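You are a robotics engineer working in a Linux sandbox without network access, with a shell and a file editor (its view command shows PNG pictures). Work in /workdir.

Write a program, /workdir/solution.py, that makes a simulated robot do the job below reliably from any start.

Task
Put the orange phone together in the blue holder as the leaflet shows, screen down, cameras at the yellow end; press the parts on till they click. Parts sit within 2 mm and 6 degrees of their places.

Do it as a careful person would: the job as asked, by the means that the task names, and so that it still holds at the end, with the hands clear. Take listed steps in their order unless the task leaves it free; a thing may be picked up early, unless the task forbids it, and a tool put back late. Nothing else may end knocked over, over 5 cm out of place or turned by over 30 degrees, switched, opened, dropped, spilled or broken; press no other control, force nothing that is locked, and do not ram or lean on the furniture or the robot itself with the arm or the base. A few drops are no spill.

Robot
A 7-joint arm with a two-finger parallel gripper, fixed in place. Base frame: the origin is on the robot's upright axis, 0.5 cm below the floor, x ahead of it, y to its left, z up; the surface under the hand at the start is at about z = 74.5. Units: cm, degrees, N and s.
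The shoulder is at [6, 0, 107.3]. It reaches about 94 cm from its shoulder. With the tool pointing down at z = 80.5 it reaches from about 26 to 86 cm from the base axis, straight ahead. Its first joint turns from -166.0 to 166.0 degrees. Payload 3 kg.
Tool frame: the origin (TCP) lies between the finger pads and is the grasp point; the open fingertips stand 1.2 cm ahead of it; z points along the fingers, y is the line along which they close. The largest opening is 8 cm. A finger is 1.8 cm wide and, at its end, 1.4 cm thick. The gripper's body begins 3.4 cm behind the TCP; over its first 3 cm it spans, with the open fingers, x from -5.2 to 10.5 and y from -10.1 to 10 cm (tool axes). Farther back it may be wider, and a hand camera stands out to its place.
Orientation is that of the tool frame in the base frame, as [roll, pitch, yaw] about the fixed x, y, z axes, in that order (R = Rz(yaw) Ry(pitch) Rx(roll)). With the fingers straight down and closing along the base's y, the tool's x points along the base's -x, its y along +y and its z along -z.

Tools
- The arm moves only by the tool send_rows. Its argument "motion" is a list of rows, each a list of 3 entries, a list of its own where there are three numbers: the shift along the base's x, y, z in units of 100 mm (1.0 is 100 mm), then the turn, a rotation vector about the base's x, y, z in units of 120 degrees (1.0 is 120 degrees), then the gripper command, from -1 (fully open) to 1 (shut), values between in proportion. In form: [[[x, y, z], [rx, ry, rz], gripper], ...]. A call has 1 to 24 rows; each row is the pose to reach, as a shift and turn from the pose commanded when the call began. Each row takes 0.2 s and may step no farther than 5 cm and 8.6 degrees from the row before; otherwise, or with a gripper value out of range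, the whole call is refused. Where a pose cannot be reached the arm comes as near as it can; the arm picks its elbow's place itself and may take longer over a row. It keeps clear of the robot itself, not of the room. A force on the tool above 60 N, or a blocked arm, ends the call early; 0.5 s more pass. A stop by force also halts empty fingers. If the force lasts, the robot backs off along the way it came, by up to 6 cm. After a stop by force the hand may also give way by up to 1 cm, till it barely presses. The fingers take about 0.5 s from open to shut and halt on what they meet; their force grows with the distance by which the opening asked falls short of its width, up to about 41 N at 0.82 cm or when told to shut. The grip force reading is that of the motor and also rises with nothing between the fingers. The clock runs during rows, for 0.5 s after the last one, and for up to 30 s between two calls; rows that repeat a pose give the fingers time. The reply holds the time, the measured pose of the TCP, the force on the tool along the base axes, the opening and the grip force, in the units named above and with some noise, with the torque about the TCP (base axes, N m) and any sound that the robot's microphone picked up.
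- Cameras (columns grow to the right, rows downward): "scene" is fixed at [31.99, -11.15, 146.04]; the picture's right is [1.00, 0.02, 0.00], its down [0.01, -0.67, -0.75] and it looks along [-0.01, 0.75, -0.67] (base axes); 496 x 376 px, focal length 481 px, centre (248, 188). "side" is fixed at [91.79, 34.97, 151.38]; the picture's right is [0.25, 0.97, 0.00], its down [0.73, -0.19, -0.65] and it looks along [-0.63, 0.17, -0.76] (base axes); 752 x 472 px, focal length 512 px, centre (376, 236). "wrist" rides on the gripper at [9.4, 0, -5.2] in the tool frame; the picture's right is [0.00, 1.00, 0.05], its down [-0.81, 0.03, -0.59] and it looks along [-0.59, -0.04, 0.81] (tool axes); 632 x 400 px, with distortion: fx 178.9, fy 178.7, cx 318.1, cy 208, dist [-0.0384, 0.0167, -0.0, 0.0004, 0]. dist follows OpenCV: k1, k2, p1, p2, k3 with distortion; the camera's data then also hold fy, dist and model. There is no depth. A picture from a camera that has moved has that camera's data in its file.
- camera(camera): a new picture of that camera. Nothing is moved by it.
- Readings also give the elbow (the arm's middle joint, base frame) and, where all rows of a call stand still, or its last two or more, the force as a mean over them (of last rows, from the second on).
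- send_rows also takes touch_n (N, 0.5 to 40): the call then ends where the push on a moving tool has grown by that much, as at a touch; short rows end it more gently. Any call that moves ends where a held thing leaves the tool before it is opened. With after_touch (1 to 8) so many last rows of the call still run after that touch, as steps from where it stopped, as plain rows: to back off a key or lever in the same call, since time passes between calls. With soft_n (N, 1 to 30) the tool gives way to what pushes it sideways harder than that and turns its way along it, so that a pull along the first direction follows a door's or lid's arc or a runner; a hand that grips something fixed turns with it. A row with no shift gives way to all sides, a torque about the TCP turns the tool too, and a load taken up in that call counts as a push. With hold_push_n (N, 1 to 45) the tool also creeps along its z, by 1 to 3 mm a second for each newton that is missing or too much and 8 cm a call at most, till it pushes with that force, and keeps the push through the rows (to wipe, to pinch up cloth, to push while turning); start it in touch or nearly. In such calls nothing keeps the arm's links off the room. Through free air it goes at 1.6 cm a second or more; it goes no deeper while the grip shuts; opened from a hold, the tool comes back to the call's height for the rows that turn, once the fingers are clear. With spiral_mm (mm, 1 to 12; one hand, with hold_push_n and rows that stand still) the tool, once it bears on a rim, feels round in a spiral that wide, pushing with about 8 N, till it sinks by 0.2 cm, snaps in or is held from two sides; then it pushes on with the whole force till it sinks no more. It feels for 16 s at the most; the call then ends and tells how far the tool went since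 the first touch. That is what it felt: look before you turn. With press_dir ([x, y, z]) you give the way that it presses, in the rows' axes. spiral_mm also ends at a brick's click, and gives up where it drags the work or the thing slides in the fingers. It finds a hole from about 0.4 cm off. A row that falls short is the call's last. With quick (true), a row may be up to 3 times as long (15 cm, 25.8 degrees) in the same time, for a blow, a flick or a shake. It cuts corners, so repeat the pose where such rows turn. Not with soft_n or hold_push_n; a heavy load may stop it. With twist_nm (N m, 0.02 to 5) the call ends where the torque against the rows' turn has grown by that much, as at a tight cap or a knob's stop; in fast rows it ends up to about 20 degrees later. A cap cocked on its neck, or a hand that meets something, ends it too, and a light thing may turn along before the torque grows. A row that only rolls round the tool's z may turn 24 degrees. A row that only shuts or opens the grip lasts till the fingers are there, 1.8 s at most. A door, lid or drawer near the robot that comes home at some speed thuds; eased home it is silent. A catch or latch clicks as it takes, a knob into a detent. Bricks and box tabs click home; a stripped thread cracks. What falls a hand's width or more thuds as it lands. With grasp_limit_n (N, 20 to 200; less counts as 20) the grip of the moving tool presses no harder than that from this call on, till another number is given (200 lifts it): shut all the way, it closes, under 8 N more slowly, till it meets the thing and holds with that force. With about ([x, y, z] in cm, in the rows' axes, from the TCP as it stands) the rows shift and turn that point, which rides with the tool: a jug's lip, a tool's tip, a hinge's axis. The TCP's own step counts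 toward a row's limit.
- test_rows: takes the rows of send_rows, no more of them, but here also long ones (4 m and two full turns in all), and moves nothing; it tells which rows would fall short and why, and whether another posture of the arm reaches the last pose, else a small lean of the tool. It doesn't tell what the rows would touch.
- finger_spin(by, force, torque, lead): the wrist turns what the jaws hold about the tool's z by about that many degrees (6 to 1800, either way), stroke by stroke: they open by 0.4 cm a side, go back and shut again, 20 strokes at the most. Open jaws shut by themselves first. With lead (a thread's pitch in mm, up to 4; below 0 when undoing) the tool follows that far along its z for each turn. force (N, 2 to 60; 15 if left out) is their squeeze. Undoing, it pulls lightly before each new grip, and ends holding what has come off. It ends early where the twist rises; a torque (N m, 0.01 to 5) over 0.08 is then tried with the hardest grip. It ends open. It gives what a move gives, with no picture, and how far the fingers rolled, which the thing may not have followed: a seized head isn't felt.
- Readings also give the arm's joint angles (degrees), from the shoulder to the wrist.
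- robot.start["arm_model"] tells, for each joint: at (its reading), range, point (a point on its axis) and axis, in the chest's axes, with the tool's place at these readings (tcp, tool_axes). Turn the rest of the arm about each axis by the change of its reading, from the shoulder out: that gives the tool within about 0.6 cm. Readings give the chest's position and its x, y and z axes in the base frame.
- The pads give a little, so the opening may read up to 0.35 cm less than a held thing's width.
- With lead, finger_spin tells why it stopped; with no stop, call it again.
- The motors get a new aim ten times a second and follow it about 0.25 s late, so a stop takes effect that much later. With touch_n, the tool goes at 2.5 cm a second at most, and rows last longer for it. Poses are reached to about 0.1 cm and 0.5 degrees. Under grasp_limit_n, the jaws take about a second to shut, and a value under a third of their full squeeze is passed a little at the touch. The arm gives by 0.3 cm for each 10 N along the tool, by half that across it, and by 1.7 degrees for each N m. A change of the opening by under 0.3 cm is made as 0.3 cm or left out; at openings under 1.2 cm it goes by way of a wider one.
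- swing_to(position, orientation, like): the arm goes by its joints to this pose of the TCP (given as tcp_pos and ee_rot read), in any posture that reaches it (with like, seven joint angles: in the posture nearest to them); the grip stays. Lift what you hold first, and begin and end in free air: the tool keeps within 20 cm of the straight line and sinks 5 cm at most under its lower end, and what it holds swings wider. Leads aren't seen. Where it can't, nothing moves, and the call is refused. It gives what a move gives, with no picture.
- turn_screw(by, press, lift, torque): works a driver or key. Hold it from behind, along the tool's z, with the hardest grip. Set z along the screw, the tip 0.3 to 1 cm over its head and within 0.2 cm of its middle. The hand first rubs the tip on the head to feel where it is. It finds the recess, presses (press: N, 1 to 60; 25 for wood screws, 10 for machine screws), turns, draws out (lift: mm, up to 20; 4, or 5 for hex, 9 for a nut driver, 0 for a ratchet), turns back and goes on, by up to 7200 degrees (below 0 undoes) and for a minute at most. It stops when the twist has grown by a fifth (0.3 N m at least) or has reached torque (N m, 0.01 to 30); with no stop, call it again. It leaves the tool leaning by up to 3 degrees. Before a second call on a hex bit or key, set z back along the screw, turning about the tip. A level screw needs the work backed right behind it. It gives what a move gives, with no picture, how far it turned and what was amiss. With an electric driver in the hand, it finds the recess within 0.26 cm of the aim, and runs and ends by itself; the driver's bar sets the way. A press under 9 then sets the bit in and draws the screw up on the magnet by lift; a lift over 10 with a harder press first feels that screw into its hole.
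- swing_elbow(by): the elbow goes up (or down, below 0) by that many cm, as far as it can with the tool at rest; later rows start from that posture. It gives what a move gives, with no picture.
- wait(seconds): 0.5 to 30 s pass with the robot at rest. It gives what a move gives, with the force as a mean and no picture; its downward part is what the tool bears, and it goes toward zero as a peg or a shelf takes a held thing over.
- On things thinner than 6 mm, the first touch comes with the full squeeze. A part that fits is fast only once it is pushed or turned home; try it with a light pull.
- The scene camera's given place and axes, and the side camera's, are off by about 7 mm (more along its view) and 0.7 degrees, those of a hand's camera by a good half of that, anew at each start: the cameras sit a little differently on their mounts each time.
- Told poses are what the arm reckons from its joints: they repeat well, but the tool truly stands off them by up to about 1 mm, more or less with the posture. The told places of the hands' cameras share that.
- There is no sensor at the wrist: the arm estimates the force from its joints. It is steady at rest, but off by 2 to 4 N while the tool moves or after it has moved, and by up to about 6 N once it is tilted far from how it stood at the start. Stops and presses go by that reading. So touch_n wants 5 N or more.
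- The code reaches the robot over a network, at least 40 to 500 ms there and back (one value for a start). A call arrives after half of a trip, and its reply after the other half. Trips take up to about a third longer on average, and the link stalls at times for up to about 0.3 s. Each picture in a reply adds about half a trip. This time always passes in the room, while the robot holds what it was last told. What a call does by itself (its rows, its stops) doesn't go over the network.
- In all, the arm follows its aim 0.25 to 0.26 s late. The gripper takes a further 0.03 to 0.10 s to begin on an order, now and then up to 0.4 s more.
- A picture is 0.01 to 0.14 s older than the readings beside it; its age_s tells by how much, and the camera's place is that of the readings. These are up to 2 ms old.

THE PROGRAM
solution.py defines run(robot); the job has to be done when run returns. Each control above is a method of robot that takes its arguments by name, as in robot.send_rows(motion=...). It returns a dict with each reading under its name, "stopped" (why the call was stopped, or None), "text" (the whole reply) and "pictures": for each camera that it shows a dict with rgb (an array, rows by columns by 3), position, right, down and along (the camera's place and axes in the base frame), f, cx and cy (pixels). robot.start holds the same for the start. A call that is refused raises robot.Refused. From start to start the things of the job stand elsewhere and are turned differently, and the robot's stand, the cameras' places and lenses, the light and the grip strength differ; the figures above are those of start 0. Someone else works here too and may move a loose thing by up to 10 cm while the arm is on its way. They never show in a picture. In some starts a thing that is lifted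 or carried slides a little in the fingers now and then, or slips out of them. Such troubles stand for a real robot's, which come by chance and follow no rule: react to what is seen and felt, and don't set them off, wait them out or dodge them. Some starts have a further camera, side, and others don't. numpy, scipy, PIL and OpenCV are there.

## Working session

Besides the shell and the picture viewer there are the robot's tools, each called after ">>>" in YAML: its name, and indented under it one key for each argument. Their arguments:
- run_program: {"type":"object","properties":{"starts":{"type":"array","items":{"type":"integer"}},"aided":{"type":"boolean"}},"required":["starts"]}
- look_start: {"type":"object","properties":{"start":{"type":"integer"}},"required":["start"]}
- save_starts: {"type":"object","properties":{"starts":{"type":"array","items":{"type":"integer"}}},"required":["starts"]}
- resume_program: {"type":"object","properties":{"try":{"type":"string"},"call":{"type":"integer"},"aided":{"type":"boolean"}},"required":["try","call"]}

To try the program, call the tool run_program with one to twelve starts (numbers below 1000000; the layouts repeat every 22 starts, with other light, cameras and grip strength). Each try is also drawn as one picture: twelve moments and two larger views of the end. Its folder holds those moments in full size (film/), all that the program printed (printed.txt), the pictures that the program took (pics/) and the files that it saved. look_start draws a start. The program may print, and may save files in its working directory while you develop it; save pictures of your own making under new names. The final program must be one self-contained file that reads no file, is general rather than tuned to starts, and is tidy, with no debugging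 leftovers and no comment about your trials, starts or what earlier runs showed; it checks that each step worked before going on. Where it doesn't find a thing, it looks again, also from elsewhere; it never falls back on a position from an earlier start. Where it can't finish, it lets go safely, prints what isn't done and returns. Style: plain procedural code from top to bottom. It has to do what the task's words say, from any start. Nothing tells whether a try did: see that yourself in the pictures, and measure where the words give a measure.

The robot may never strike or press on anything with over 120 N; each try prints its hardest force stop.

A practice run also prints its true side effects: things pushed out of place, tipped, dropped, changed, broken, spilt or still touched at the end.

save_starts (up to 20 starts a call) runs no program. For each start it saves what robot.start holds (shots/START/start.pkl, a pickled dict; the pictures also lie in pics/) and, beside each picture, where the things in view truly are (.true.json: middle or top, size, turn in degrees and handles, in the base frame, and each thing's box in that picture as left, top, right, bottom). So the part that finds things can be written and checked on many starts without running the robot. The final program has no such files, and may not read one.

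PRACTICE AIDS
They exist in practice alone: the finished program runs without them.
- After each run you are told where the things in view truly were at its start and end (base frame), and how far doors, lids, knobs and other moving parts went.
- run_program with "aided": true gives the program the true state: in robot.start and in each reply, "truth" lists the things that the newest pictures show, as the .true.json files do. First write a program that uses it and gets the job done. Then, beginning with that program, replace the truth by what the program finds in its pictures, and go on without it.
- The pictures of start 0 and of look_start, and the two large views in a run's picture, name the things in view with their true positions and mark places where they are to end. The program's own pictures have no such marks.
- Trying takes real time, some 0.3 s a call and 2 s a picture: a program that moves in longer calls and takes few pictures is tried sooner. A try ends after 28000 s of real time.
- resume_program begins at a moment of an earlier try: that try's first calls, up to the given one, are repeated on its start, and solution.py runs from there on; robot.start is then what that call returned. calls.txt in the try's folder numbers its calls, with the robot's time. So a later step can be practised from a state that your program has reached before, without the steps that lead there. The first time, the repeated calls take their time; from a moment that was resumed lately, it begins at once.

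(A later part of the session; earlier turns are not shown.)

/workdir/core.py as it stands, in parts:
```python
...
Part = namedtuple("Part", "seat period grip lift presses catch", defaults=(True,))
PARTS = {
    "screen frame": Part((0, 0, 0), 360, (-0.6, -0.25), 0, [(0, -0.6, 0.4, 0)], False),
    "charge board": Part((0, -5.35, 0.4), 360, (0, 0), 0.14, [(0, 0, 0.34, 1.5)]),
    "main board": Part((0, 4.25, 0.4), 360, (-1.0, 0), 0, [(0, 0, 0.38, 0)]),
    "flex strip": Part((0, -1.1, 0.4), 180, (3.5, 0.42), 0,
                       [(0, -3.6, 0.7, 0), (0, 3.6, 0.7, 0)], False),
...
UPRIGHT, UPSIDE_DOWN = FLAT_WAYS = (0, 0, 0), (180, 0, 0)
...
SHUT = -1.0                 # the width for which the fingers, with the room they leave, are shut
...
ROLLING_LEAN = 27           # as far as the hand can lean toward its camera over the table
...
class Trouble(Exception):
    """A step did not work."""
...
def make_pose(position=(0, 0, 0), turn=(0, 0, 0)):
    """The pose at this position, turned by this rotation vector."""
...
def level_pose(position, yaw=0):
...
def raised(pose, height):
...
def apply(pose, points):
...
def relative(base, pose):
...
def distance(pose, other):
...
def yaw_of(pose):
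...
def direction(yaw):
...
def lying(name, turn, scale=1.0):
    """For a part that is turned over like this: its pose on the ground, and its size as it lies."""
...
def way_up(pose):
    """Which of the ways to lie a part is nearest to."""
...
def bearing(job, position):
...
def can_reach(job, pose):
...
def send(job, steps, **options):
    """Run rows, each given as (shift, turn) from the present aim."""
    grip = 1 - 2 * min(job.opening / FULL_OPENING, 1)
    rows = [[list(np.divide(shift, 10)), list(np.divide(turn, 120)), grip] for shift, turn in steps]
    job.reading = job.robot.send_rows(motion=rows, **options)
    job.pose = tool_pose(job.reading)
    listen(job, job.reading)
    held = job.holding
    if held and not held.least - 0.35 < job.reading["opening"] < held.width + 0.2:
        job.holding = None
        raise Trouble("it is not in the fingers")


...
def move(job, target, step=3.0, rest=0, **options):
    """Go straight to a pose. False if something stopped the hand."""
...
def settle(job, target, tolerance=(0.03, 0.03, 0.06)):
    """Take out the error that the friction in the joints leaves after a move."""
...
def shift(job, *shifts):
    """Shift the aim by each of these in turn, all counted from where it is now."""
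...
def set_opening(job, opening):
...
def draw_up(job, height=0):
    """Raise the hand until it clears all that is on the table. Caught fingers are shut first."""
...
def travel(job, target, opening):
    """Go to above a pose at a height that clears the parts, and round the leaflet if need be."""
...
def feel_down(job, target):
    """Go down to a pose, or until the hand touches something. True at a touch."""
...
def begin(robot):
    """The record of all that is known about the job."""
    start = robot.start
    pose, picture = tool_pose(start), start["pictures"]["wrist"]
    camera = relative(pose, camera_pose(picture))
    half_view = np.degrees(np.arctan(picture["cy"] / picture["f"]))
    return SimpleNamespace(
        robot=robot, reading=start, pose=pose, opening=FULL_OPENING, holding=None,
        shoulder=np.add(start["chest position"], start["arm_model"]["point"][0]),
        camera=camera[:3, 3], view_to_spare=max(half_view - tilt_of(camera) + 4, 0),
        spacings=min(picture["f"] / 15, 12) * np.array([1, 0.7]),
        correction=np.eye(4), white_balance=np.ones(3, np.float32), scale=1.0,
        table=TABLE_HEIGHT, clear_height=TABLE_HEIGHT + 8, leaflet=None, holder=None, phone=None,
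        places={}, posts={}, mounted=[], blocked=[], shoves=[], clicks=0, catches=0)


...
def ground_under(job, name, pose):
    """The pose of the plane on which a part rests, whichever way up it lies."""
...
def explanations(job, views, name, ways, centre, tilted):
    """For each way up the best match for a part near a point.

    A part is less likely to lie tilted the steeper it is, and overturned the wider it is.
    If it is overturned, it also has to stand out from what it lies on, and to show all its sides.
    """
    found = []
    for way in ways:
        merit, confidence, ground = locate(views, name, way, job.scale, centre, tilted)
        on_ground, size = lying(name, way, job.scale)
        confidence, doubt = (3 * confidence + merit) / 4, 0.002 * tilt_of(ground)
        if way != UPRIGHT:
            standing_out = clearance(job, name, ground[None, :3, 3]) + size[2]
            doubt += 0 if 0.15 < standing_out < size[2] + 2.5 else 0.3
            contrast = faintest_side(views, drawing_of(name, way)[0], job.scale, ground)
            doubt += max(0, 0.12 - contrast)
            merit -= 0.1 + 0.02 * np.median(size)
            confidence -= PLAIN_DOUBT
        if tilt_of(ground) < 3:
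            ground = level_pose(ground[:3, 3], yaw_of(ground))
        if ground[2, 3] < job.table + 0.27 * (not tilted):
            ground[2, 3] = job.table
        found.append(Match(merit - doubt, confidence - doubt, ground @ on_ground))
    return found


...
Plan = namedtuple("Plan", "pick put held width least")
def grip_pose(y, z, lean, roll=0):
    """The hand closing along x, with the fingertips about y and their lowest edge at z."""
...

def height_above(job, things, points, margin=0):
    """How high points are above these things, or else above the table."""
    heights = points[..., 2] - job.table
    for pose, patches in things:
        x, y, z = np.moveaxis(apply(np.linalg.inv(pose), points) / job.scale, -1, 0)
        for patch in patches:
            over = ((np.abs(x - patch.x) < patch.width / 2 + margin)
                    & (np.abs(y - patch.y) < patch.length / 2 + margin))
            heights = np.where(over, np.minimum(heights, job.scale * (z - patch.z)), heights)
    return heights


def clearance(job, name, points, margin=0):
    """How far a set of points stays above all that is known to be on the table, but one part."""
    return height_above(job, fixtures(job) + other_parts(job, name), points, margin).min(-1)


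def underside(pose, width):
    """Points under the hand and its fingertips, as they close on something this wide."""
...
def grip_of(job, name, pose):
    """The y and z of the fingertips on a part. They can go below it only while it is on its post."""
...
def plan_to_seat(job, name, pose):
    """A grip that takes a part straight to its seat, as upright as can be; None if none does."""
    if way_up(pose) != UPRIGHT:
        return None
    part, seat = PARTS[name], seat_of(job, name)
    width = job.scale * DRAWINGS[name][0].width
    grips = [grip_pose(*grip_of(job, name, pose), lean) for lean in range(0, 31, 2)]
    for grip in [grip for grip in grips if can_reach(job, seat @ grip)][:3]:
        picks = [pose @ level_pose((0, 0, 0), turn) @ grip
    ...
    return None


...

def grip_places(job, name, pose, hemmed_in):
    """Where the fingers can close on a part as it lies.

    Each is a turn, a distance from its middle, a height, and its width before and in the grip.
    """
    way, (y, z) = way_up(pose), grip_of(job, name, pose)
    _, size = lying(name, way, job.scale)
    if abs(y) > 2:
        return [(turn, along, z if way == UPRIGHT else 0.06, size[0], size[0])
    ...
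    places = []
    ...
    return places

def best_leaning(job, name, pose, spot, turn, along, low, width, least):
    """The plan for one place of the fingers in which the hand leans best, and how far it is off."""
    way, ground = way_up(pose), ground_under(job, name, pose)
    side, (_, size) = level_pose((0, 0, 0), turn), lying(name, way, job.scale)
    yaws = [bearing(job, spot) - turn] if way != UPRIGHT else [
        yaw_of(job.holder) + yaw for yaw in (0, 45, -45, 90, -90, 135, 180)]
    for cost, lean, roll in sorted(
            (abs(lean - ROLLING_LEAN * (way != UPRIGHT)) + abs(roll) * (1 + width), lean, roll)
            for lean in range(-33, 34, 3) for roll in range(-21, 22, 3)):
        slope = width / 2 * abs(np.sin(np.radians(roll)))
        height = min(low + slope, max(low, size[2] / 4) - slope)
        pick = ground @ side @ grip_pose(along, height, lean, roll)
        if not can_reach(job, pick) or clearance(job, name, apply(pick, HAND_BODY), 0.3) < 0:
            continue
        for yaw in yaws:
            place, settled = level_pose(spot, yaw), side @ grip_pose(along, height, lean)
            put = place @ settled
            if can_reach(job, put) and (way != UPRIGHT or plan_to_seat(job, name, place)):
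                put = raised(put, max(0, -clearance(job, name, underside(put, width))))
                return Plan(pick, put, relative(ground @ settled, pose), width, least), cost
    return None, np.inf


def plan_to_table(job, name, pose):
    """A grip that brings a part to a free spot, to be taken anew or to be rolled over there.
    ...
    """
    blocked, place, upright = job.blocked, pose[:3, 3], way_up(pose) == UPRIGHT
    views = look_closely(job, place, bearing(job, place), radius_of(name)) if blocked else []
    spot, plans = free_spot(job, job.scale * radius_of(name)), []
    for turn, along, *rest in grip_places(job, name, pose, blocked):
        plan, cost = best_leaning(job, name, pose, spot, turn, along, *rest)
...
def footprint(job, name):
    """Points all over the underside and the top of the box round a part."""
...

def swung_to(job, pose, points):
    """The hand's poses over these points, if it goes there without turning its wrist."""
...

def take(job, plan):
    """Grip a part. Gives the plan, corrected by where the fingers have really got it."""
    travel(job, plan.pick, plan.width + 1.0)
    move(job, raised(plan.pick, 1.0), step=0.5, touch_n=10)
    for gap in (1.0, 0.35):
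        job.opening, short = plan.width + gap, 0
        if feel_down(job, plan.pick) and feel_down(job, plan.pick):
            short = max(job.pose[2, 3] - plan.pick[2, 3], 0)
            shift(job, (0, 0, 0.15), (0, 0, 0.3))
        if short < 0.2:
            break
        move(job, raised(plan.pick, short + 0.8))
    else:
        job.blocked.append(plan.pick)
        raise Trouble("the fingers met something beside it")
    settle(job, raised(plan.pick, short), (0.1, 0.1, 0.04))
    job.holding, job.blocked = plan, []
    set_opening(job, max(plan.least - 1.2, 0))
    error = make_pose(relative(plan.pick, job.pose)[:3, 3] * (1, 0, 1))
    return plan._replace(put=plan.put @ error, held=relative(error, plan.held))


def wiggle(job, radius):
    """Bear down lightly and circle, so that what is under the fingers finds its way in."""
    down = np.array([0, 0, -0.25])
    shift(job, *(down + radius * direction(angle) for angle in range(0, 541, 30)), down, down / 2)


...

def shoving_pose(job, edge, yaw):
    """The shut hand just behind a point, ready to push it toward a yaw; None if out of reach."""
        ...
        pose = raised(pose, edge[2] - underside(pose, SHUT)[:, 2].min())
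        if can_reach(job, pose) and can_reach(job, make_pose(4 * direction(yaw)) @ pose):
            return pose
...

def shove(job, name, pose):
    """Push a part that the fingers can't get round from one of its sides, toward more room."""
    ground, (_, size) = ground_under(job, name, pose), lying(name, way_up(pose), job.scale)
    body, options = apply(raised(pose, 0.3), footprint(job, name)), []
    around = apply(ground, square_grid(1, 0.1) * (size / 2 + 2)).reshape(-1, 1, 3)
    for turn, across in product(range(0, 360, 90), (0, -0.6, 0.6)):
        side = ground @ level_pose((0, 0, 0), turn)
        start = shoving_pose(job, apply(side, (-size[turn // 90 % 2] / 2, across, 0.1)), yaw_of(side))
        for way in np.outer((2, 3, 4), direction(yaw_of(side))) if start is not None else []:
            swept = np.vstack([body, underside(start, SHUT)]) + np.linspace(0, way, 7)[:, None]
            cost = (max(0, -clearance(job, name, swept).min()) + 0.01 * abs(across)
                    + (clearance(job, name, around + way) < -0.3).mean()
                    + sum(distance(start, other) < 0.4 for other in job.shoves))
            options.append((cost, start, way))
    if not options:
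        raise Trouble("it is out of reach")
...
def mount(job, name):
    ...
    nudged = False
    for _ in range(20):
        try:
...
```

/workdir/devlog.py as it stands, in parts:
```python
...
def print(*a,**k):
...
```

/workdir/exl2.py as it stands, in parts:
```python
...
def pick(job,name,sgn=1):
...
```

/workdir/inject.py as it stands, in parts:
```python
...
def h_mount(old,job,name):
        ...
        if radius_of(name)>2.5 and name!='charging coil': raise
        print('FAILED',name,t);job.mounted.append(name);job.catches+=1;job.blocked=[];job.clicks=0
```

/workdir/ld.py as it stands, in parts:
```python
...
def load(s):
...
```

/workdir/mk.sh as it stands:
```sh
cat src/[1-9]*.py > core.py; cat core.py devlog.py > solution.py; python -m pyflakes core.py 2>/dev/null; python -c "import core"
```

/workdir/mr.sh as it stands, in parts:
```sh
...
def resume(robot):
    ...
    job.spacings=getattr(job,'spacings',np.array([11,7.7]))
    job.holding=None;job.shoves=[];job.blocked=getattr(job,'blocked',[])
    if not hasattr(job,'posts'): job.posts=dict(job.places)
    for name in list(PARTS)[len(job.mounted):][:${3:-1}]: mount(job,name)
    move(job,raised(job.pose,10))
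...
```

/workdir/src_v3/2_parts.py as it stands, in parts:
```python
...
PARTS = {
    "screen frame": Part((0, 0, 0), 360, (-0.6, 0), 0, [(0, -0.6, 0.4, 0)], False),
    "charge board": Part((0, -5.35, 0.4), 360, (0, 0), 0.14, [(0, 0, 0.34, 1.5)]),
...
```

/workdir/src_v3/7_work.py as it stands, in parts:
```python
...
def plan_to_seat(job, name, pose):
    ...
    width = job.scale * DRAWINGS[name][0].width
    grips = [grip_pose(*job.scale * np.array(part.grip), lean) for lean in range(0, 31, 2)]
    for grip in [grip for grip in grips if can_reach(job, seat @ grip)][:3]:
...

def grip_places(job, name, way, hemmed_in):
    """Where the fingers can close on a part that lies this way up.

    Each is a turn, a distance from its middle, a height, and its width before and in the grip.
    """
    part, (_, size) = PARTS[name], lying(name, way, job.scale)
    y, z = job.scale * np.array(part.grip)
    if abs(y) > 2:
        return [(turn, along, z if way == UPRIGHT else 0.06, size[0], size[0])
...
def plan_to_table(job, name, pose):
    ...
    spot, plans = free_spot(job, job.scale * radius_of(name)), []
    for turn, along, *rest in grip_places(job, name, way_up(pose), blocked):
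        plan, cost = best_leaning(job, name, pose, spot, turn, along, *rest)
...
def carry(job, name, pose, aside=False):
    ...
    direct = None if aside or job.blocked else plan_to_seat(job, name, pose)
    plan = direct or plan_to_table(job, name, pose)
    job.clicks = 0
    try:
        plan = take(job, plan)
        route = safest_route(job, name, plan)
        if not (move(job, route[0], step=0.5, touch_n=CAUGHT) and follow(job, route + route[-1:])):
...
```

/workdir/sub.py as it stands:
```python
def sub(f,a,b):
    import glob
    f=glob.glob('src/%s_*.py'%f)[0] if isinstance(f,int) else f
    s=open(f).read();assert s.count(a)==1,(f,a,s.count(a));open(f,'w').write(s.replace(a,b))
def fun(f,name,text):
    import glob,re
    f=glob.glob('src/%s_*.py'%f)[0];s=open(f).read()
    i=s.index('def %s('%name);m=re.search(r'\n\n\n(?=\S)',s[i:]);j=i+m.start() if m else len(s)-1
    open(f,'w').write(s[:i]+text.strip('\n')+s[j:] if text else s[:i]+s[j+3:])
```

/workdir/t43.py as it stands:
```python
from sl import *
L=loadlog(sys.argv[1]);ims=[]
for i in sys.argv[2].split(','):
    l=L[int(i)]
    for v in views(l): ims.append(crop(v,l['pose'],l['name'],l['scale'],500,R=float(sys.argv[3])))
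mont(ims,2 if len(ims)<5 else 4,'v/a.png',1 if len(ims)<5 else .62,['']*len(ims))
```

>>> resume_program:
  try: "060_start1016"
  call: 198
  aided: true

```text
start 1016: the program crashed; ended at 1134 s after 380 calls; force stops 1, the hardest at 67 N; side effects: none; picture: runs/062_start1016/film.png
truly, at the start (base frame, cm): screen frame middle [58.6, -2.4, 75.9], turned 82.0 degrees; orange flex strip middle [59.5, 31.1, 75.9], turned -105.0 degrees; green main board middle [53.7, 26.1, 75.7], turned 91.0 degrees; blue charge board middle [63.2, 24.5, 75.8], turned 82.0 degrees; black earpiece middle [54.8, 37.9, 75.8], turned 80.0 degrees; silver memory module middle [68.7, 47.2, 75.7], turned -97.0 degrees; copper heat spreader middle [57.0, 49.4, 75.7], turned 66.0 degrees; large black camera middle [60.4, 37.1, 75.8], turned 65.0 degrees; small gold camera middle [61.7, 42.4, 75.8], turned 80.0 degrees; round vibration motor middle [62.9, 48.3, 75.8], turned 91.0 degrees; white loudspeaker middle [66.7, 36.0, 75.8], turned 99.0 degrees; yellow-edged battery middle [53.5, -11.4, 75.8], turned 60.0 degrees; charging coil middle [61.9, -12.1, 75.8], turned 87.0 degrees; orange back shell middle [54.5, -20.6, 75.9], turned 81.0 degrees; lens cover middle [67.4, 41.2, 75.8], turned 98.0 degrees; round fingerprint reader middle [55.8, 43.5, 75.7], turned -100.0 degrees
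truly, at the end (base frame, cm): screen frame middle [54.0, 6.1, 74.8], turned 78.0 degrees; orange flex strip middle [59.5, 31.1, 75.9], turned -105.0 degrees; green main board middle [53.7, 26.1, 75.7], turned 91.0 degrees; blue charge board middle [63.2, 24.5, 75.8], turned 82.0 degrees; black earpiece middle [54.8, 37.9, 75.8], turned 80.0 degrees; silver memory module middle [68.7, 47.2, 75.7], turned -97.0 degrees; copper heat spreader middle [57.0, 49.4, 75.7], turned 66.0 degrees; large black camera middle [60.4, 37.1, 75.8], turned 65.0 degrees; small gold camera middle [61.7, 42.4, 75.8], turned 80.0 degrees; round vibration motor middle [62.9, 48.3, 75.8], turned 91.0 degrees; white loudspeaker middle [66.7, 36.0, 75.8], turned 99.0 degrees; yellow-edged battery middle [54.0, -9.7, 75.8], turned 59.0 degrees; charging coil middle [62.2, -10.9, 75.8], turned 87.0 degrees; orange back shell middle [54.7, -19.8, 75.9], turned 81.0 degrees; lens cover middle [67.4, 41.2, 75.8], turned 98.0 degrees; round fingerprint reader middle [55.8, 43.5, 75.7], turned -100.0 degrees
screen frame: it is not in the fingers
screen frame: the fingers met something beside it
screen frame: the fingers met something beside it
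screen frame: the fingers met something beside it
screen frame: it is not in the fingers
screen frame: it is not in the fingers
screen frame: it is not in the fingers
screen frame: it is not in the fingers
screen frame: the fingers met something beside it
screen frame: it is not in the fingers
screen frame: the fingers met something beside it
screen frame: it is not in the fingers
screen frame: the fingers met something beside it
screen frame: it is not in the fingers
screen frame: the fingers met something beside it
Traceback (most recent call last):
  File "solution.py", line 1858, in <lambda>
    globals()[f.__name__[2:]]=lambda *a,**k:f(old,*a,**k)
                                            ~^^^^^^^^^^^^
  File "solution.py", line 1948, in h_run
    try: (resume if 'resume' in globals() else old)(Counting(robot))
         ~~~~~~~~~~~~~~~~~~~~~~~~~~~~~~~~~~~~~~~~~~^^^^^^^^^^^^^^^^^
  File "solution.py", line 1996, in resume
    for name in list(PARTS)[len(job.mounted):][:1]: mount(job,name)
                                                    ~~~~~^^^^^^^^^^
  File "solution.py", line 1858, in <lambda>
    globals()[f.__name__[2:]]=lambda *a,**k:f(old,*a,**k)
                                            ~^^^^^^^^^^^^
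  File "solution.py", line 1937, in h_mount
    return old(job,name)
  File "solution.py", line 1797, in mount
    raise Trouble(f"the {name} could not be put in")
<run_path>.Trouble: the screen frame could not be put in
```

```bash
cd /workdir && grep -v "gf \|letgo" runs/062_start1016/log.txt | cut -c1-170 | head -40
```

```text
== screen frame call 198 t 370.4
  loc 0  U0.99/0.63 D0.14/0.20 U~1.40/0.88 D~0.18/0.25 (59.29 1.31 75.12) 81.8 tilt 20   T[59.3, 1.4] 82/19 z[74.0, 76.6]
  loc 1  U1.00/0.62 D0.24/0.30 U~1.36/0.84 D~0.35/0.42 (59.28 1.25 75.23) 82.5 tilt 19   T[59.3, 1.4] 82/19 z[74.0, 76.6]
  SHOVE 212 (59.28 1.25 75.23) 82.5 -> (59.47 2.74 75.23) 82.5  2/0:800.6 2/-0:785.1 2/1:774.6 1/0:774.7 -0/0:800.4
  loc 2  U0.98/0.61 D0.19/0.26 U~1.34/0.83 D~0.38/0.45 (59.31 1.26 75.15) 82.6 tilt 18   T[59.3, 1.4] 82/19 z[74.0, 76.6]
  loc 3  U1.01/0.64 D0.21/0.27 U~1.39/0.87 D~0.36/0.42 (59.30 1.24 75.16) 82.5 tilt 19   T[59.3, 1.4] 82/19 z[74.0, 76.6]
  take 232 off 1.4 0.9 1.0 open 5.02/5.80 lean 16 wrist 171
  ** 236 screen frame: it is not in the fingers
  loc 4  U1.02/0.63 D-0.08/-0.01 U~1.37/0.86 D~0.42/0.49 (59.49 2.02 75.03) 82.2 tilt 16   T[59.5, 2.1] 82/16 z[74.0, 76.3]
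  take 254 off -0.3 0.5 10.7 open 6.18/5.80 lean 16 wrist 169
  ** 258 screen frame: the fingers met something beside it
  loc 5  U1.10/0.69 D-0.10/-0.04 U~1.35/0.84 D~0.33/0.39 (59.52 2.01 75.02) 82.2 tilt 16   T[59.5, 2.1] 82/16 z[74.0, 76.3]
  take 279 off -0.4 -0.5 11.5 open 6.18/5.80 lean 17 wrist -11
  ** 283 screen frame: the fingers met something beside it
  loc 6  U1.04/0.63 D-0.08/-0.02 U~1.35/0.84 D~0.38/0.44 (59.48 2.01 75.05) 82.2 tilt 16   T[59.5, 2.1] 82/16 z[74.0, 76.3]
  take 304 off 0.6 0.5 10.5 open 6.18/5.80 lean 16 wrist 170
  ** 308 screen frame: the fingers met something beside it
  loc 7  U1.09/0.67 D0.22/0.28 U~1.37/0.86 D~0.35/0.41 (59.52 2.02 75.01) 82.2 tilt 16   T[59.5, 2.1] 82/16 z[74.0, 76.3]
  SHOVE 318 (59.52 2.02 75.01) 82.2 -> (58.03 2.22 75.01) 82.2  1/0:800.3 2/0:773.3 1/2:763.5 2/1:763.6 1/-1:800.6
  loc 8  U1.26/0.78 D0.01/0.08 U~1.38/0.87 D~0.34/0.41 (58.93 2.28 74.81) 82.1 tilt 10   T[59.0, 2.4] 82/10 z[74.0, 75.8]
  take 334 off 0.5 -4.0 2.4 open 4.81/5.80 lean 10 wrist 169
  ** 338 screen frame: it is not in the fingers
  loc 9  U1.24/0.78 D0.03/0.10 U~1.38/0.88 D~0.31/0.37 (59.16 2.88 74.77) 81.8 tilt 10   T[59.2, 2.9] 82/10 z[74.0, 75.8]
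  take 355 off 0.9 -3.5 2.4 open 4.84/5.80 lean 10 wrist 168
  ** 359 screen frame: it is not in the fingers
  loc 10  U1.23/0.77 D0.21/0.27 U~1.37/0.87 D~0.36/0.43 (59.39 3.48 74.74) 81.8 tilt 10   T[59.4, 3.6] 82/10 z[74.0, 75.7]
  take 377 off 1.4 -4.5 2.9 open 4.81/5.80 lean 10 wrist 167
  ** 381 screen frame: it is not in the fingers
  loc 11  U1.25/0.78 D0.30/0.36 U~1.36/0.85 D~0.34/0.41 (59.70 3.84 74.75) 81.8 tilt 10   T[59.7, 3.9] 82/10 z[74.0, 75.8]
  take 399 off 1.0 -3.7 3.2 open 4.78/5.80 lean 10 wrist 166
  ** 403 screen frame: it is not in the fingers
  loc 12  U1.23/0.77 D0.19/0.26 U~1.35/0.85 D~0.33/0.39 (59.84 4.45 74.79) 81.4 tilt 10   T[59.8, 4.5] 81/10 z[74.0, 75.8]
  SHOVE 416 (59.84 4.45 74.79) 81.4 -> (56.38 4.98 74.79) 81.4  1/0:800.1 1/-1:770.8 2/1:760.9 1/1:761.3 -1/0:800.5
  loc 13  U1.27/0.77 D0.34/0.41 U~1.43/0.91 D~0.33/0.40 (56.91 5.62 74.64) 78.2 tilt 9   T[56.9, 5.6] 79/8 z[74.0, 75.6]
  SHOVE 428 (56.91 5.62 74.64) 78.2 -> (56.61 4.16 74.64) 78.2  1/1:800.3 3/0:765.2 1/-0:755.2 1/1:755.3 0/0:800.3
  loc 14  U1.24/0.77 D0.21/0.28 U~1.40/0.89 D~0.39/0.45 (56.89 4.52 74.75) 81.4 tilt 10   T[56.9, 4.6] 81/10 z[74.0, 75.8]
  SHOVE 439 (56.89 4.52 74.75) 81.4 -> (53.43 5.04 74.75) 81.4  2/0:800.9 2/1:770.1 1/0:760.4 0/2:760.8 -1/-0:800.7
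  loc 15  U1.30/0.81 D0.39/0.46 U~1.37/0.86 D~0.41/0.47 (53.95 5.80 74.64) 77.9 tilt 7   T[53.9, 5.9] 78/7 z[74.0, 75.6]
  take 454 off 0.1 -0.7 12.0 open 6.18/5.80 lean 7 wrist 161
  ** 458 screen frame: the fingers met something beside it
```

```bash
cd /workdir && python - <<'E'
from sub import *
sub(2,'Part((0, 0, 0), 360, (-0.6, -0.25), 0,','Part((0, 0, 0), 360, (-0.6, 0), 0,')
fun(7,'grip_of','')
sub(7,'grips = [grip_pose(*grip_of(job, name, pose), lean)','grips = [grip_pose(*job.scale * np.array(part.grip), lean)')
sub(7,'''def grip_places(job, name, pose, hemmed_in):
    """Where the fingers can close on a part as it lies.
''','''def grip_places(job, name, way, hemmed_in):
    """Where the fingers can close on a part that lies this way up.
''')
sub(7,'''    way, (y, z) = way_up(pose), grip_of(job, name, pose)
    _, size = lying(name, way, job.scale)
    if abs(y) > 2:''','''    part, (_, size) = PARTS[name], lying(name, way, job.scale)
    y, z = job.scale * np.array(part.grip)
    if abs(y) > 2:''')
sub(7,'grip_places(job, name, pose, blocked)','grip_places(job, name, way_up(pose), blocked)')
fun(7,'take','''
def take(job, plan):
    """Grip a part. Gives the plan, corrected by where the fingers have really got it.

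    Until the camera is checked on the frame, heights are less sure and the fingers go deeper.
    """
    aim = raised(plan.pick, 0 if job.mounted else -0.3)
    job.failed_grips.append(plan.pick)
    travel(job, plan.pick, plan.width + 1.0)
    move(job, raised(plan.pick, 1.0), step=0.5, touch_n=10)
    for gap in (1.0, 0.35):
        job.opening, reached = plan.width + gap, aim
        if feel_down(job, aim) and feel_down(job, aim):
            reached = raised(aim, max(job.pose[2, 3] - aim[2, 3], 0))
            shift(job, (0, 0, 0.15), (0, 0, 0.3))
        if reached[2, 3] < plan.pick[2, 3] + 0.2:
            break
        move(job, raised(reached, 0.8))
    else:
        raise Trouble("the fingers met something beside it")
    settle(job, reached, (0.1, 0.1, 0.04))
    job.holding = plan
    set_opening(job, max(plan.least - 1.2, 0))
    job.failed_grips = []
    error = make_pose(relative(plan.pick, job.pose)[:3, 3] * (1, 0, 1))
    return plan._replace(put=plan.put @ error, held=relative(error, plan.held))
''')
fun(7,'shove','''
def shove(job, name, pose):
    """Push a part that the fingers can't get round from its side, to where they have room."""
    start, way = plan_shove(job, name, pose)
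    job.shoves.append(start)
    job.failed_grips = []
    travel(job, start, 0)
    move(job, raised(start, 1), step=0.5, touch_n=10)
    if feel_down(job, raised(start, -0.25)):
        settle(job, raised(job.pose, 0.15), 0.1)
    if job.pose[2, 3] < start[2, 3] + 0.4:
        move(job, make_pose(way) @ job.pose, step=0.3, touch_n=10)
        job.places[name] = make_pose(way) @ pose
    draw_up(job)
''')
s=open('src/7_work.py').read()
i=s.index('def shoving_pose');j=s.index('def shove(');sp=s[i:j];s=s[:i]+s[j:]
s=s.replace('def swung_to(',sp.replace('4 * direction','6 * direction')+'''def plan_shove(job, name, pose):
    """Where the hand starts and how it moves, to push a part to where a grip has most room."""
    way, ground = way_up(pose), ground_under(job, name, pose)
    (_, size), body = lying(name, way, job.scale), apply(raised(pose, 0.3), footprint(job, name))
    grips = np.array([underside(ground @ level_pose((0, 0, 0), turn) @ grip_pose(y, z, 0), width)
                      for turn, y, z, width, _ in grip_places(job, name, way, False)])
    options = []
    for turn, across in product(range(0, 360, 90), (0, -0.6, 0.6)):
        side = ground @ level_pose((0, 0, 0), turn)
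        edge = apply(side, (-size[turn // 90 % 2] / 2, across, 0.1))
        start = shoving_pose(job, edge, yaw_of(side))
        for length in (2, 4, 6) if start is not None else []:
            steps = np.linspace(0, length * direction(yaw_of(side)), 9)[:, None]
            swept = np.vstack([body, underside(start, SHUT)]) + steps
            cost = (0.01 * (length + abs(across)) - min(0, clearance(job, name, swept).min())
                    - min(0, clearance(job, name, grips + steps[-3], 0.4).max())
                    + sum(distance(start, other) < 0.4 for other in job.shoves))
            options.append((cost, start, steps[-1, 0]))
    if not options:
        raise Trouble("it is out of reach")
    return min(options, key=first)[1:]


def swung_to(''')
s=s.replace('job.blocked','job.failed_grips')
open('src/7_work.py','w').write(s)
sub(6,'blocked=[]','failed_grips=[]')
sub(7,'''    plan = direct or (len(job.failed_grips) < 3 and plan_to_table(job, name, pose))
    job.clicks = 0
    if not plan:
''','''    plan = direct or plan_to_table(job, name, pose)
    job.clicks = 0
    cramped = plan and clearance(job, name, underside(plan.pick, plan.width)) < -0.25
    if not plan or len(job.failed_grips) > (0 if cramped else 2):
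''')
E
sed -i 's/job.blocked=\[\]/job.failed_grips=[]/' inject.py; sed -i "s/job.blocked=getattr(job,'blocked',\[\])/job.failed_grips=getattr(job,'failed_grips',[])/" mr.sh; sed -i 's/^    for name in list(PARTS)\[len(job.mounted):\]\[:${3:-1}\]: mount(job,name)/    try:\n        for name in list(PARTS)[len(job.mounted):][:${3:-1}]: mount(job,name)\n    except (Trouble,robot.Refused) as t: print("FAILED",t)/' mr.sh; sh mr.sh 060:1016 198;  awk 'length>100' core.py; grep -n "def plan_to_table" -A26 core.py
```

```text
1383:def plan_to_table(job, name, pose):
1384-    """A grip that brings a part to a free spot, to be taken anew or to be rolled over there.
1385-
1386-    If the fingers have met something beside it, they now go where the pictures show room.
1387-    """
1388-    blocked, place, upright = job.failed_grips, pose[:3, 3], way_up(pose) == UPRIGHT
1389-    views = look_closely(job, place, bearing(job, place), radius_of(name)) if blocked else []
1390-    spot, plans = free_spot(job, job.scale * radius_of(name)), []
1391-    for turn, along, *rest in grip_places(job, name, way_up(pose), blocked):
1392-        plan, cost = best_leaning(job, name, pose, spot, turn, along, *rest)
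1393-        if plan:
1394-            cost += 6 * abs(np.sign(along) + (not upright))
1395-            cost += 10 * (plan.width - plan.least) + 15 * (upright and turn % 180 != 0)
1396-            cost += 100 * pose[:3, 2] @ direction(heading_and_lean(plan.pick)[0])     # top rolls up
1397-            cost += 300 * max(0, -0.1 - clearance(job, name, underside(plan.pick, plan.width)))
1398-            cost += 100 * sum(abs(pick[:3, 1] @ plan.pick[:3, 1]) > 0.95
1399-                              and distance(pick, plan.pick) < 1.2 for pick in blocked)
1400-            tips = np.vstack([square_grid(0.9, 0.1) + (0, side * (plan.width / 2 + 1.1), TIP)
1401-                              for side in (-1, 1)])
1402-            plans.append((cost + 300 * clutter(views, apply(plan.pick, tips)), plan))
1403-    return min(plans, key=first)[1] if plans else None
1404-
1405-
1406-def footprint(job, name):
1407-    """Points all over the underside and the top of the box round a part."""
1408-    *sides, height = job.scale * size_of(name)
1409-    steps = [np.linspace(-side / 2, side / 2, int(3 * side) + 2) for side in sides]runs/060_start1016 call 198
```

>>> resume_program:
  try: "060_start1016"
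  call: 198
  aided: true

```text
start 1016: the program ran to its end; ended at 1171 s after 428 calls; force stops 0; side effects: none; picture: runs/063_start1016/film.png
truly, at the start (base frame, cm): screen frame middle [58.6, -2.4, 75.9], turned 82.0 degrees; orange flex strip middle [59.5, 31.1, 75.9], turned -105.0 degrees; green main board middle [53.7, 26.1, 75.7], turned 91.0 degrees; blue charge board middle [63.2, 24.5, 75.8], turned 82.0 degrees; black earpiece middle [54.8, 37.9, 75.8], turned 80.0 degrees; silver memory module middle [68.7, 47.2, 75.7], turned -97.0 degrees; copper heat spreader middle [57.0, 49.4, 75.7], turned 66.0 degrees; large black camera middle [60.4, 37.1, 75.8], turned 65.0 degrees; small gold camera middle [61.7, 42.4, 75.8], turned 80.0 degrees; round vibration motor middle [62.9, 48.3, 75.8], turned 91.0 degrees; white loudspeaker middle [66.7, 36.0, 75.8], turned 99.0 degrees; yellow-edged battery middle [53.5, -11.4, 75.8], turned 60.0 degrees; charging coil middle [61.9, -12.1, 75.8], turned 87.0 degrees; orange back shell middle [54.5, -20.6, 75.9], turned 81.0 degrees; lens cover middle [67.4, 41.2, 75.8], turned 98.0 degrees; round fingerprint reader middle [55.8, 43.5, 75.7], turned -100.0 degrees
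truly, at the end (base frame, cm): screen frame middle [67.0, 11.7, 76.5], turned -91.0 degrees; orange flex strip middle [59.5, 31.1, 75.9], turned -105.0 degrees; green main board middle [53.7, 26.1, 75.7], turned 91.0 degrees; blue charge board middle [63.2, 24.5, 75.8], turned 82.0 degrees; black earpiece middle [54.8, 37.9, 75.8], turned 80.0 degrees; silver memory module middle [68.7, 47.2, 75.7], turned -97.0 degrees; copper heat spreader middle [57.0, 49.4, 75.7], turned 66.0 degrees; large black camera middle [60.4, 37.1, 75.8], turned 65.0 degrees; small gold camera middle [61.7, 42.4, 75.8], turned 80.0 degrees; round vibration motor middle [62.9, 48.3, 75.8], turned 91.0 degrees; white loudspeaker middle [66.7, 36.0, 75.8], turned 99.0 degrees; yellow-edged battery middle [52.0, -11.7, 75.8], turned 64.0 degrees; charging coil middle [60.4, -11.8, 75.8], turned 92.0 degrees; orange back shell middle [53.7, -20.7, 75.9], turned 85.0 degrees; lens cover middle [67.4, 41.2, 75.8], turned 98.0 degrees; round fingerprint reader middle [55.8, 43.5, 75.7], turned -100.0 degrees
screen frame: it is not in the fingers
screen frame: the fingers met something beside it
screen frame: the fingers met something beside it
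screen frame: it is not in the fingers
screen frame: the fingers met something beside it
screen frame: the fingers met something beside it
screen frame: the fingers met something beside it
screen frame: the fingers met something beside it
screen frame: it is not in the fingers
screen frame: it is not in the fingers
screen frame: it is not in the fingers
```

```bash
cd /workdir && grep -v "gf \|letgo" runs/063_start1016/log.txt | sed -E 's/ D~?[-0-9.]+\/[-0-9.]+//g' | cut -c1-170 | head -40
```

```text
== screen frame call 198 t 370.4
  loc 0  U0.99/0.63 U~1.40/0.88 (59.29 1.31 75.14) 81.8 tilt 20   T[59.3, 1.4] 82/19 z[74.0, 76.6]
  loc 1  U1.01/0.64 U~1.34/0.83 (59.29 1.28 75.20) 82.6 tilt 19   T[59.3, 1.4] 82/19 z[74.0, 76.6]
  take 217 off 0.5 -0.1 2.1 open 4.61/5.80 lean 16 wrist 171
  ** 221 screen frame: it is not in the fingers
  loc 2  U1.04/0.64 U~1.41/0.89 (59.39 1.64 75.07) 82.1 tilt 17   T[59.4, 1.8] 82/17 z[74.0, 76.4]
  SHOVE 237 (59.39 1.64 75.07) 82.1 -> (59.66 3.62 75.07) 82.1  1/1:800.9 1/0:782.6 2/1:769.8 0/0:769.9 1/1:800.8
  loc 3  U1.28/0.80 U~1.42/0.91 (59.46 2.25 74.75) 81.8 tilt 10   T[59.4, 2.3] 82/10 z[74.0, 75.8]
  loc 4  U1.27/0.80 U~1.38/0.88 (59.47 2.26 74.79) 82.0 tilt 10   T[59.4, 2.3] 82/10 z[74.0, 75.8]
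  take 258 off -0.5 -0.2 10.4 open 6.21/5.80 lean 10 wrist 169
  ** 262 screen frame: the fingers met something beside it
  loc 5  U1.24/0.77 U~1.38/0.87 (59.47 2.27 74.76) 82.1 tilt 10   T[59.5, 2.3] 82/10 z[74.0, 75.8]
  SHOVE 278 (59.47 2.27 74.76) 82.1 -> (55.51 2.83 74.76) 82.1  1/-0:800.2 3/-1:770.8 3/-0:758.8 4/3:758.4 1/-1:801.0
  loc 6  U1.30/0.82 U~1.40/0.89 (56.16 3.02 74.73) 82.1 tilt 8   T[56.2, 3.1] 82/8 z[74.0, 75.7]
  take 294 off -0.1 0.4 11.8 open 6.21/5.80 lean 8 wrist -12
  ** 298 screen frame: the fingers met something beside it
  loc 7  U1.30/0.81 U~1.41/0.89 (56.20 3.03 74.67) 82.1 tilt 8   T[56.2, 3.1] 82/8 z[74.0, 75.7]
  SHOVE 313 (56.20 3.03 74.67) 82.1 -> (54.22 3.30 74.67) 82.1  2/-1:799.7 1/0:770.2 4/0:758.7 4/5:758.7 -0/1:799.5
  loc 8  U1.30/0.80 U~1.38/0.87 (54.82 3.21 74.68) 82.9 tilt 7   T[54.8, 3.3] 83/8 z[74.0, 75.6]
  take 326 off -0.4 -0.1 1.5 open 4.61/5.80 lean 7 wrist -12
  ** 330 screen frame: it is not in the fingers
  loc 9  U1.33/0.83 U~1.47/0.95 (54.85 2.91 74.67) 86.1 tilt 9   T[54.8, 3.0] 86/9 z[74.0, 75.7]
  take 351 off -0.0 0.1 11.9 open 6.21/5.80 lean 9 wrist 172
  ** 355 screen frame: the fingers met something beside it
  loc 10  U1.26/0.78 U~1.36/0.86 (54.81 2.94 74.68) 86.3 tilt 9   T[54.8, 3.0] 86/9 z[74.0, 75.7]
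  SHOVE 371 (54.81 2.94 74.68) 86.3 -> (56.81 2.80 74.68) 86.3  0/-0:800.5 3/-0:770.1 2/1:758.0 2/-0:757.7 -0/-1:801.5
  loc 11  U1.30/0.81 U~1.39/0.88 (56.14 3.06 74.65) 86.4 tilt 8   T[56.1, 3.1] 86/8 z[74.0, 75.6]
  take 388 off 0.2 -0.1 12.2 open 6.18/5.80 lean 8 wrist 172
  ** 392 screen frame: the fingers met something beside it
  loc 12  U1.28/0.79 U~1.38/0.87 (56.15 3.14 74.65) 86.3 tilt 8   T[56.1, 3.2] 86/8 z[74.0, 75.6]
  SHOVE 408 (56.15 3.14 74.65) 86.3 -> (54.16 3.26 74.65) 86.3  1/-1:800.0 1/1:769.8 2/-1:756.9 1/1:756.6 -0/0:800.8
  loc 13  U1.28/0.78 U~1.40/0.89 (54.92 3.35 74.63) 86.1 tilt 8   T[54.9, 3.4] 86/8 z[74.0, 75.6]
  take 425 off 0.0 0.4 11.8 open 6.15/5.80 lean 8 wrist 171
  ** 429 screen frame: the fingers met something beside it
  loc 14  U1.27/0.78 U~1.36/0.85 (54.91 3.39 74.65) 86.3 tilt 8   T[54.9, 3.4] 86/8 z[74.0, 75.6]
  take 451 off 0.3 0.1 12.0 open 6.15/5.80 lean 8 wrist 171
  ** 455 screen frame: the fingers met something beside it
  loc 15  U1.27/0.78 U~1.37/0.86 (54.92 3.39 74.63) 86.3 tilt 8   T[54.9, 3.5] 86/8 z[74.0, 75.6]
  SHOVE 471 (54.92 3.39 74.63) 86.3 -> (52.92 3.52 74.63) 86.3  2/-0:799.5 2/0:769.7 2/1:756.1 2/0:756.4 -1/-0:801.2
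  loc 16  U1.29/0.79 U~1.39/0.87 (53.64 3.62 74.61) 86.3 tilt 7   T[53.6, 3.7] 86/8 z[74.0, 75.5]
```

```bash
cd /workdir && grep -v "gf \|letgo" runs/063_start1016/log.txt | sed -E 's/ D~?[-0-9.]+\/[-0-9.]+//g' | cut -c1-170 | tail -n +41 | head -20; python t43.py 063:1016 6,8,14,16 10
```

```text
  take 487 off 0.2 -0.0 0.7 open 5.19/5.80 lean 7 wrist 171
  ** 491 screen frame: it is not in the fingers
  loc 17  U1.27/0.78 U~1.35/0.85 (53.64 3.60 74.65) 86.3 tilt 8   T[53.7, 3.6] 86/8 z[74.0, 75.5]
  take 511 off -0.1 1.1 0.8 open 4.58/5.80 lean 8 wrist 171
  ** 515 screen frame: it is not in the fingers
  loc 18  U1.27/0.78 U~1.37/0.87 (53.77 4.14 74.62) 86.6 tilt 7   T[53.8, 4.2] 87/7 z[74.0, 75.5]
  SHOVE 531 (53.77 4.14 74.62) 86.6 -> (51.78 4.26 74.62) 86.6  2/0:800.4 2/0:768.9 2/0:757.0 1/0:756.6 -0/-0:800.5
  loc 19  U1.35/0.84 U~1.43/0.91 (52.49 4.36 74.54) 86.2 tilt 8   T[52.5, 4.3] 86/7 z[74.0, 75.5]
  take 549 off 0.0 0.3 0.7 open 5.19/5.80 lean 8 wrist 171
  ** 553 screen frame: it is not in the fingers
  loc 20  U1.33/0.83 U~1.41/0.90 (52.57 4.84 74.57) 86.6 tilt 6   T[52.6, 4.9] 86/6 z[74.0, 75.4]
  take 575 off 0.3 3.3 -1.1 open 5.57/5.80 lean 6 wrist 170
  loc 21  U1.42/0.91 U~1.42/0.92 (41.05 21.14 74.00) -92.2 tilt 0   T[41.0, 21.2] -92/0 z[74.1, 74.8]
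  take 598 off -0.4 -0.6 0.9 open 5.54/5.80 lean 0 wrist -34
  hand 22  | 0.81 y3.8 r-0.3 | 0.67 y3.7 r-0.2 (67.08 11.66 77.47) -91.1  T[67.0, 11.7] -91/0 z[77.5, 78.3]
  touch 615 0.0 lean 0
  push 620  10/1:-0.3 19/2:-0.5 25/3:-0.7 30/2:-0.8 1/0:-0.1
  loc 23  U1.42/0.91 U~1.43/0.93 (67.05 11.70 76.30) -91.0 tilt 0 miss 0.2 -0.7 1.3 0.0  T[67.0, 11.7] -91/0 z[76.1, 76.9]
cpu 68.118554801
```

View /workdir/v/a.png

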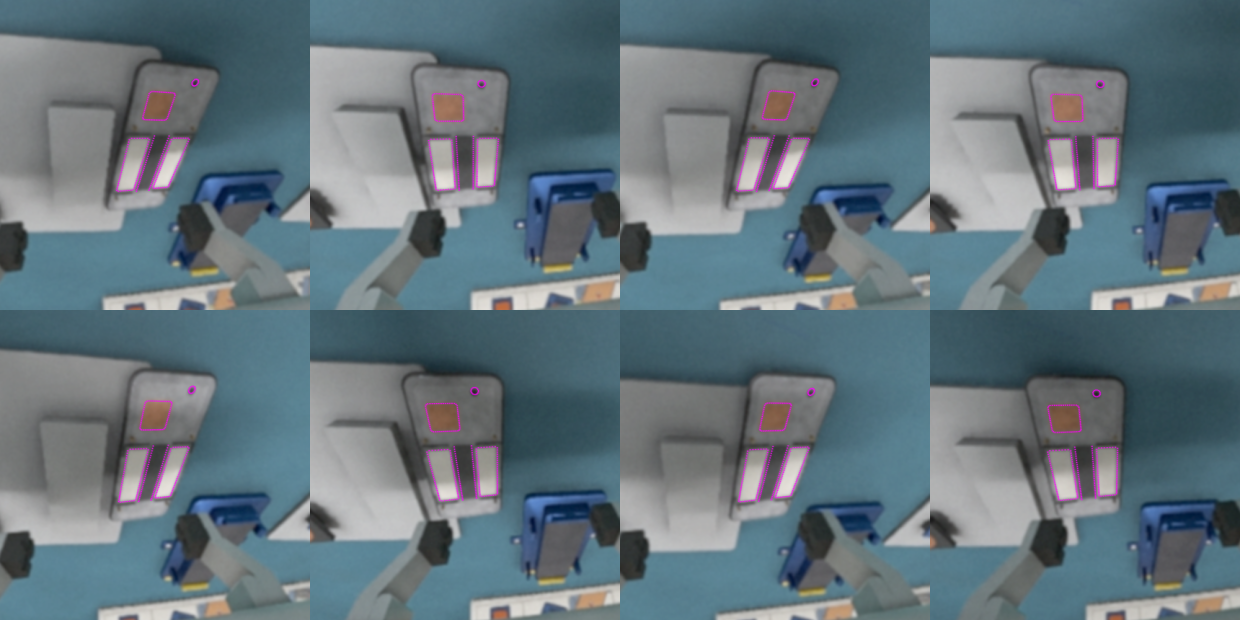

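```bash
cd /workdir && python - <<'E'
from sub import *
fun(7,'best_leaning','''
def best_leaning(job, name, pose, spot, turn, along, low, width, least):
    """The plan for one place of the fingers in which the hand leans best, after its cost."""
    way, ground = way_up(pose), ground_under(job, name, pose)
    side, (_, size) = level_pose((0, 0, 0), turn), lying(name, way, job.scale)
    yaws = [bearing(job, spot) - turn] if way != UPRIGHT else [
        yaw_of(job.holder) + yaw for yaw in (0, 45, -45, 90, -90, 135, 180)]
    leans, rolls = np.transpose(list(product(range(-33, 34, 3), range(-21, 22, 3))))
    slopes = width / 2 * np.abs(np.sin(np.radians(rolls)))
    heights = np.minimum(low + slopes, max(low, size[2] / 5) - slopes)
    picks = [ground @ side @ grip_pose(along, *grip) for grip in zip(heights, leans, rolls)]
    room = clearance(job, name, np.array([underside(pick, width) for pick in picks]))
    costs = (np.abs(leans - ROLLING_LEAN * (way != UPRIGHT)) + np.abs(rolls) * (1 + width)
             + 300 * np.maximum(0, -0.05 - room))
    for index in [index for index in np.argsort(costs) if can_reach(job, picks[index])]:
        settled = side @ grip_pose(along, heights[index], leans[index])
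        for place in [level_pose(spot, yaw) for yaw in yaws]:
            put, held = place @ settled, relative(ground @ settled, pose)
            if can_reach(job, put) and (way != UPRIGHT or plan_to_seat(job, name, place)):
                put = raised(put, max(0, -clearance(job, name, underside(put, width))))
                return costs[index], Plan(picks[index], put, held, width, least)
    return np.inf, None
''')
sub(7,'plan, cost = best_leaning(','cost, plan = best_leaning(')
sub(7,'''            cost += 300 * max(0, -0.1 - clearance(job, name, underside(plan.pick, plan.width)))
''','')
fun(7,'height_above','''
def height_above(job, things, points, margin=0):
    """How high points are above these things, or else above the table."""
    heights = points[..., 2] - job.table
    for pose, patches in things:
        reach = max([np.hypot(abs(patch.x) + patch.width / 2, abs(patch.y) + patch.length / 2)
                     for patch in patches], default=0) + 2 * margin
        near = np.hypot(*(points[..., axis] - pose[axis, 3] for axis in (0, 1))) < job.scale * reach
        x, y, z = apply(np.linalg.inv(pose), points[near]).T / job.scale
        lowest = heights[near]
        for patch in patches:
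            over = ((np.abs(x - patch.x) < patch.width / 2 + margin)
                    & (np.abs(y - patch.y) < patch.length / 2 + margin))
            lowest = np.where(over, np.minimum(lowest, job.scale * (z - patch.z)), lowest)
        heights[near] = lowest
    return heights
''')
sub(7,'''    plan = direct or plan_to_table(job, name, pose)
    job.clicks = 0
    cramped = plan and clearance(job, name, underside(plan.pick, plan.width)) < -0.25
    if not plan or len(job.failed_grips) > (0 if cramped else 2):
''','''    plan = direct or (len(job.failed_grips) < 3 and plan_to_table(job, name, pose))
    job.clicks = 0
    if not plan:
''')
sub(7,'''        if ground[2, 3] < job.table + 0.27 * (not tilted):
            ground[2, 3] = job.table
''','''        gap = ground[2, 3] - np.abs(ground[2, :2]) @ size[:2] / 2 - job.table
        if gap < 0.27:
            ground = raised(ground, -gap)
''')
sub(7,'''                    - min(0, clearance(job, name, grips + steps[-3], 0.4).max())
''','''                    - min(0, clearance(job, name, grips + steps[-3], 0.4).max())
                    - 0.3 * steps[-1, 0] @ ground[:3, 2]                            # downhill
''')
sub(7,'''    if feel_down(job, raised(start, -0.25)):
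        settle(job, raised(job.pose, 0.15), 0.1)
    if job.pose[2, 3] < start[2, 3] + 0.4:
''','''    feel_down(job, raised(start, -0.6))
    short = job.pose[2, 3] - start[2, 3]
    if short < 0.3:
        shift(job, (0, 0, 0.2), (0, 0, 0.4))
        settle(job, raised(start, max(short + 0.15, -0.2)), 0.08)
''')
sub(7,'for _ in range(20):','for _ in range(30):')
sub(5,'held.least - 0.35 < job.reading["opening"] < held.width + 0.2','0.97 * held.least - 0.32 < job.reading["opening"] < 1.01 * held.width + 0.2')
E
sh mr.sh 060:1016 198;  awk 'length>100' core.py; cat > t49.py <<'E'
from sl import *
import time
S=pickle.load(open('runs/060_start3002/states.pkl','rb'));job=SimpleNamespace(**pickle.loads(S['loudspeaker'][1]))
n='loudspeaker';P=job.places[n];spot=apply(job.holder,(0,-14,-2.24))
t=time.time();c,p=best_leaning(job,n,P,spot,*grip_places(job,n,UPRIGHT,False)[0]);print(c,time.time()-t)
job.shoves=[];t=time.time();print(plan_shove(job,n,P),time.time()-t)
E
python t49.py
```

```text
0.0 0.07989692687988281
(array([[-0.26615422, -0.96393046,  0.        , 65.62578107],
       [-0.96393046,  0.26615422,  0.        , 26.00812585],
       [ 0.        ,  0.        , -1.        , 76.41026673],
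       [ 0.        ,  0.        ,  0.        ,  1.        ]]), array([ 1.92786092, -0.53230843,  0.        ])) 0.1195838451385498runs/060_start1016 call 198
```

>>> resume_program:
  try: "060_start1016"
  call: 198
  aided: true

```text
start 1016: the program ran to its end; ended at 864 s after 250 calls; force stops 0; side effects: none; picture: runs/064_start1016/film.png
truly, at the start (base frame, cm): screen frame middle [58.6, -2.4, 75.9], turned 82.0 degrees; orange flex strip middle [59.5, 31.1, 75.9], turned -105.0 degrees; green main board middle [53.7, 26.1, 75.7], turned 91.0 degrees; blue charge board middle [63.2, 24.5, 75.8], turned 82.0 degrees; black earpiece middle [54.8, 37.9, 75.8], turned 80.0 degrees; silver memory module middle [68.7, 47.2, 75.7], turned -97.0 degrees; copper heat spreader middle [57.0, 49.4, 75.7], turned 66.0 degrees; large black camera middle [60.4, 37.1, 75.8], turned 65.0 degrees; small gold camera middle [61.7, 42.4, 75.8], turned 80.0 degrees; round vibration motor middle [62.9, 48.3, 75.8], turned 91.0 degrees; white loudspeaker middle [66.7, 36.0, 75.8], turned 99.0 degrees; yellow-edged battery middle [53.5, -11.4, 75.8], turned 60.0 degrees; charging coil middle [61.9, -12.1, 75.8], turned 87.0 degrees; orange back shell middle [54.5, -20.6, 75.9], turned 81.0 degrees; lens cover middle [67.4, 41.2, 75.8], turned 98.0 degrees; round fingerprint reader middle [55.8, 43.5, 75.7], turned -100.0 degrees
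truly, at the end (base frame, cm): screen frame middle [67.1, 11.8, 76.5], turned -91.0 degrees; orange flex strip middle [59.5, 31.1, 75.9], turned -105.0 degrees; green main board middle [53.7, 26.1, 75.7], turned 91.0 degrees; blue charge board middle [63.2, 24.5, 75.8], turned 82.0 degrees; black earpiece middle [54.8, 37.9, 75.8], turned 80.0 degrees; silver memory module middle [68.7, 47.2, 75.7], turned -97.0 degrees; copper heat spreader middle [57.0, 49.4, 75.7], turned 66.0 degrees; large black camera middle [60.4, 37.1, 75.8], turned 65.0 degrees; small gold camera middle [61.7, 42.4, 75.8], turned 80.0 degrees; round vibration motor middle [62.9, 48.3, 75.8], turned 91.0 degrees; white loudspeaker middle [66.7, 36.0, 75.8], turned 99.0 degrees; yellow-edged battery middle [53.5, -11.4, 75.8], turned 60.0 degrees; charging coil middle [61.9, -12.1, 75.8], turned 87.0 degrees; orange back shell middle [54.5, -20.6, 75.9], turned 81.0 degrees; lens cover middle [67.4, 41.2, 75.8], turned 98.0 degrees; round fingerprint reader middle [55.8, 43.5, 75.7], turned -100.0 degrees
screen frame: the fingers met something beside it
screen frame: the fingers met something beside it
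screen frame: the fingers met something beside it
screen frame: the fingers met something beside it
screen frame: the fingers met something beside it
screen frame: the fingers met something beside it
```

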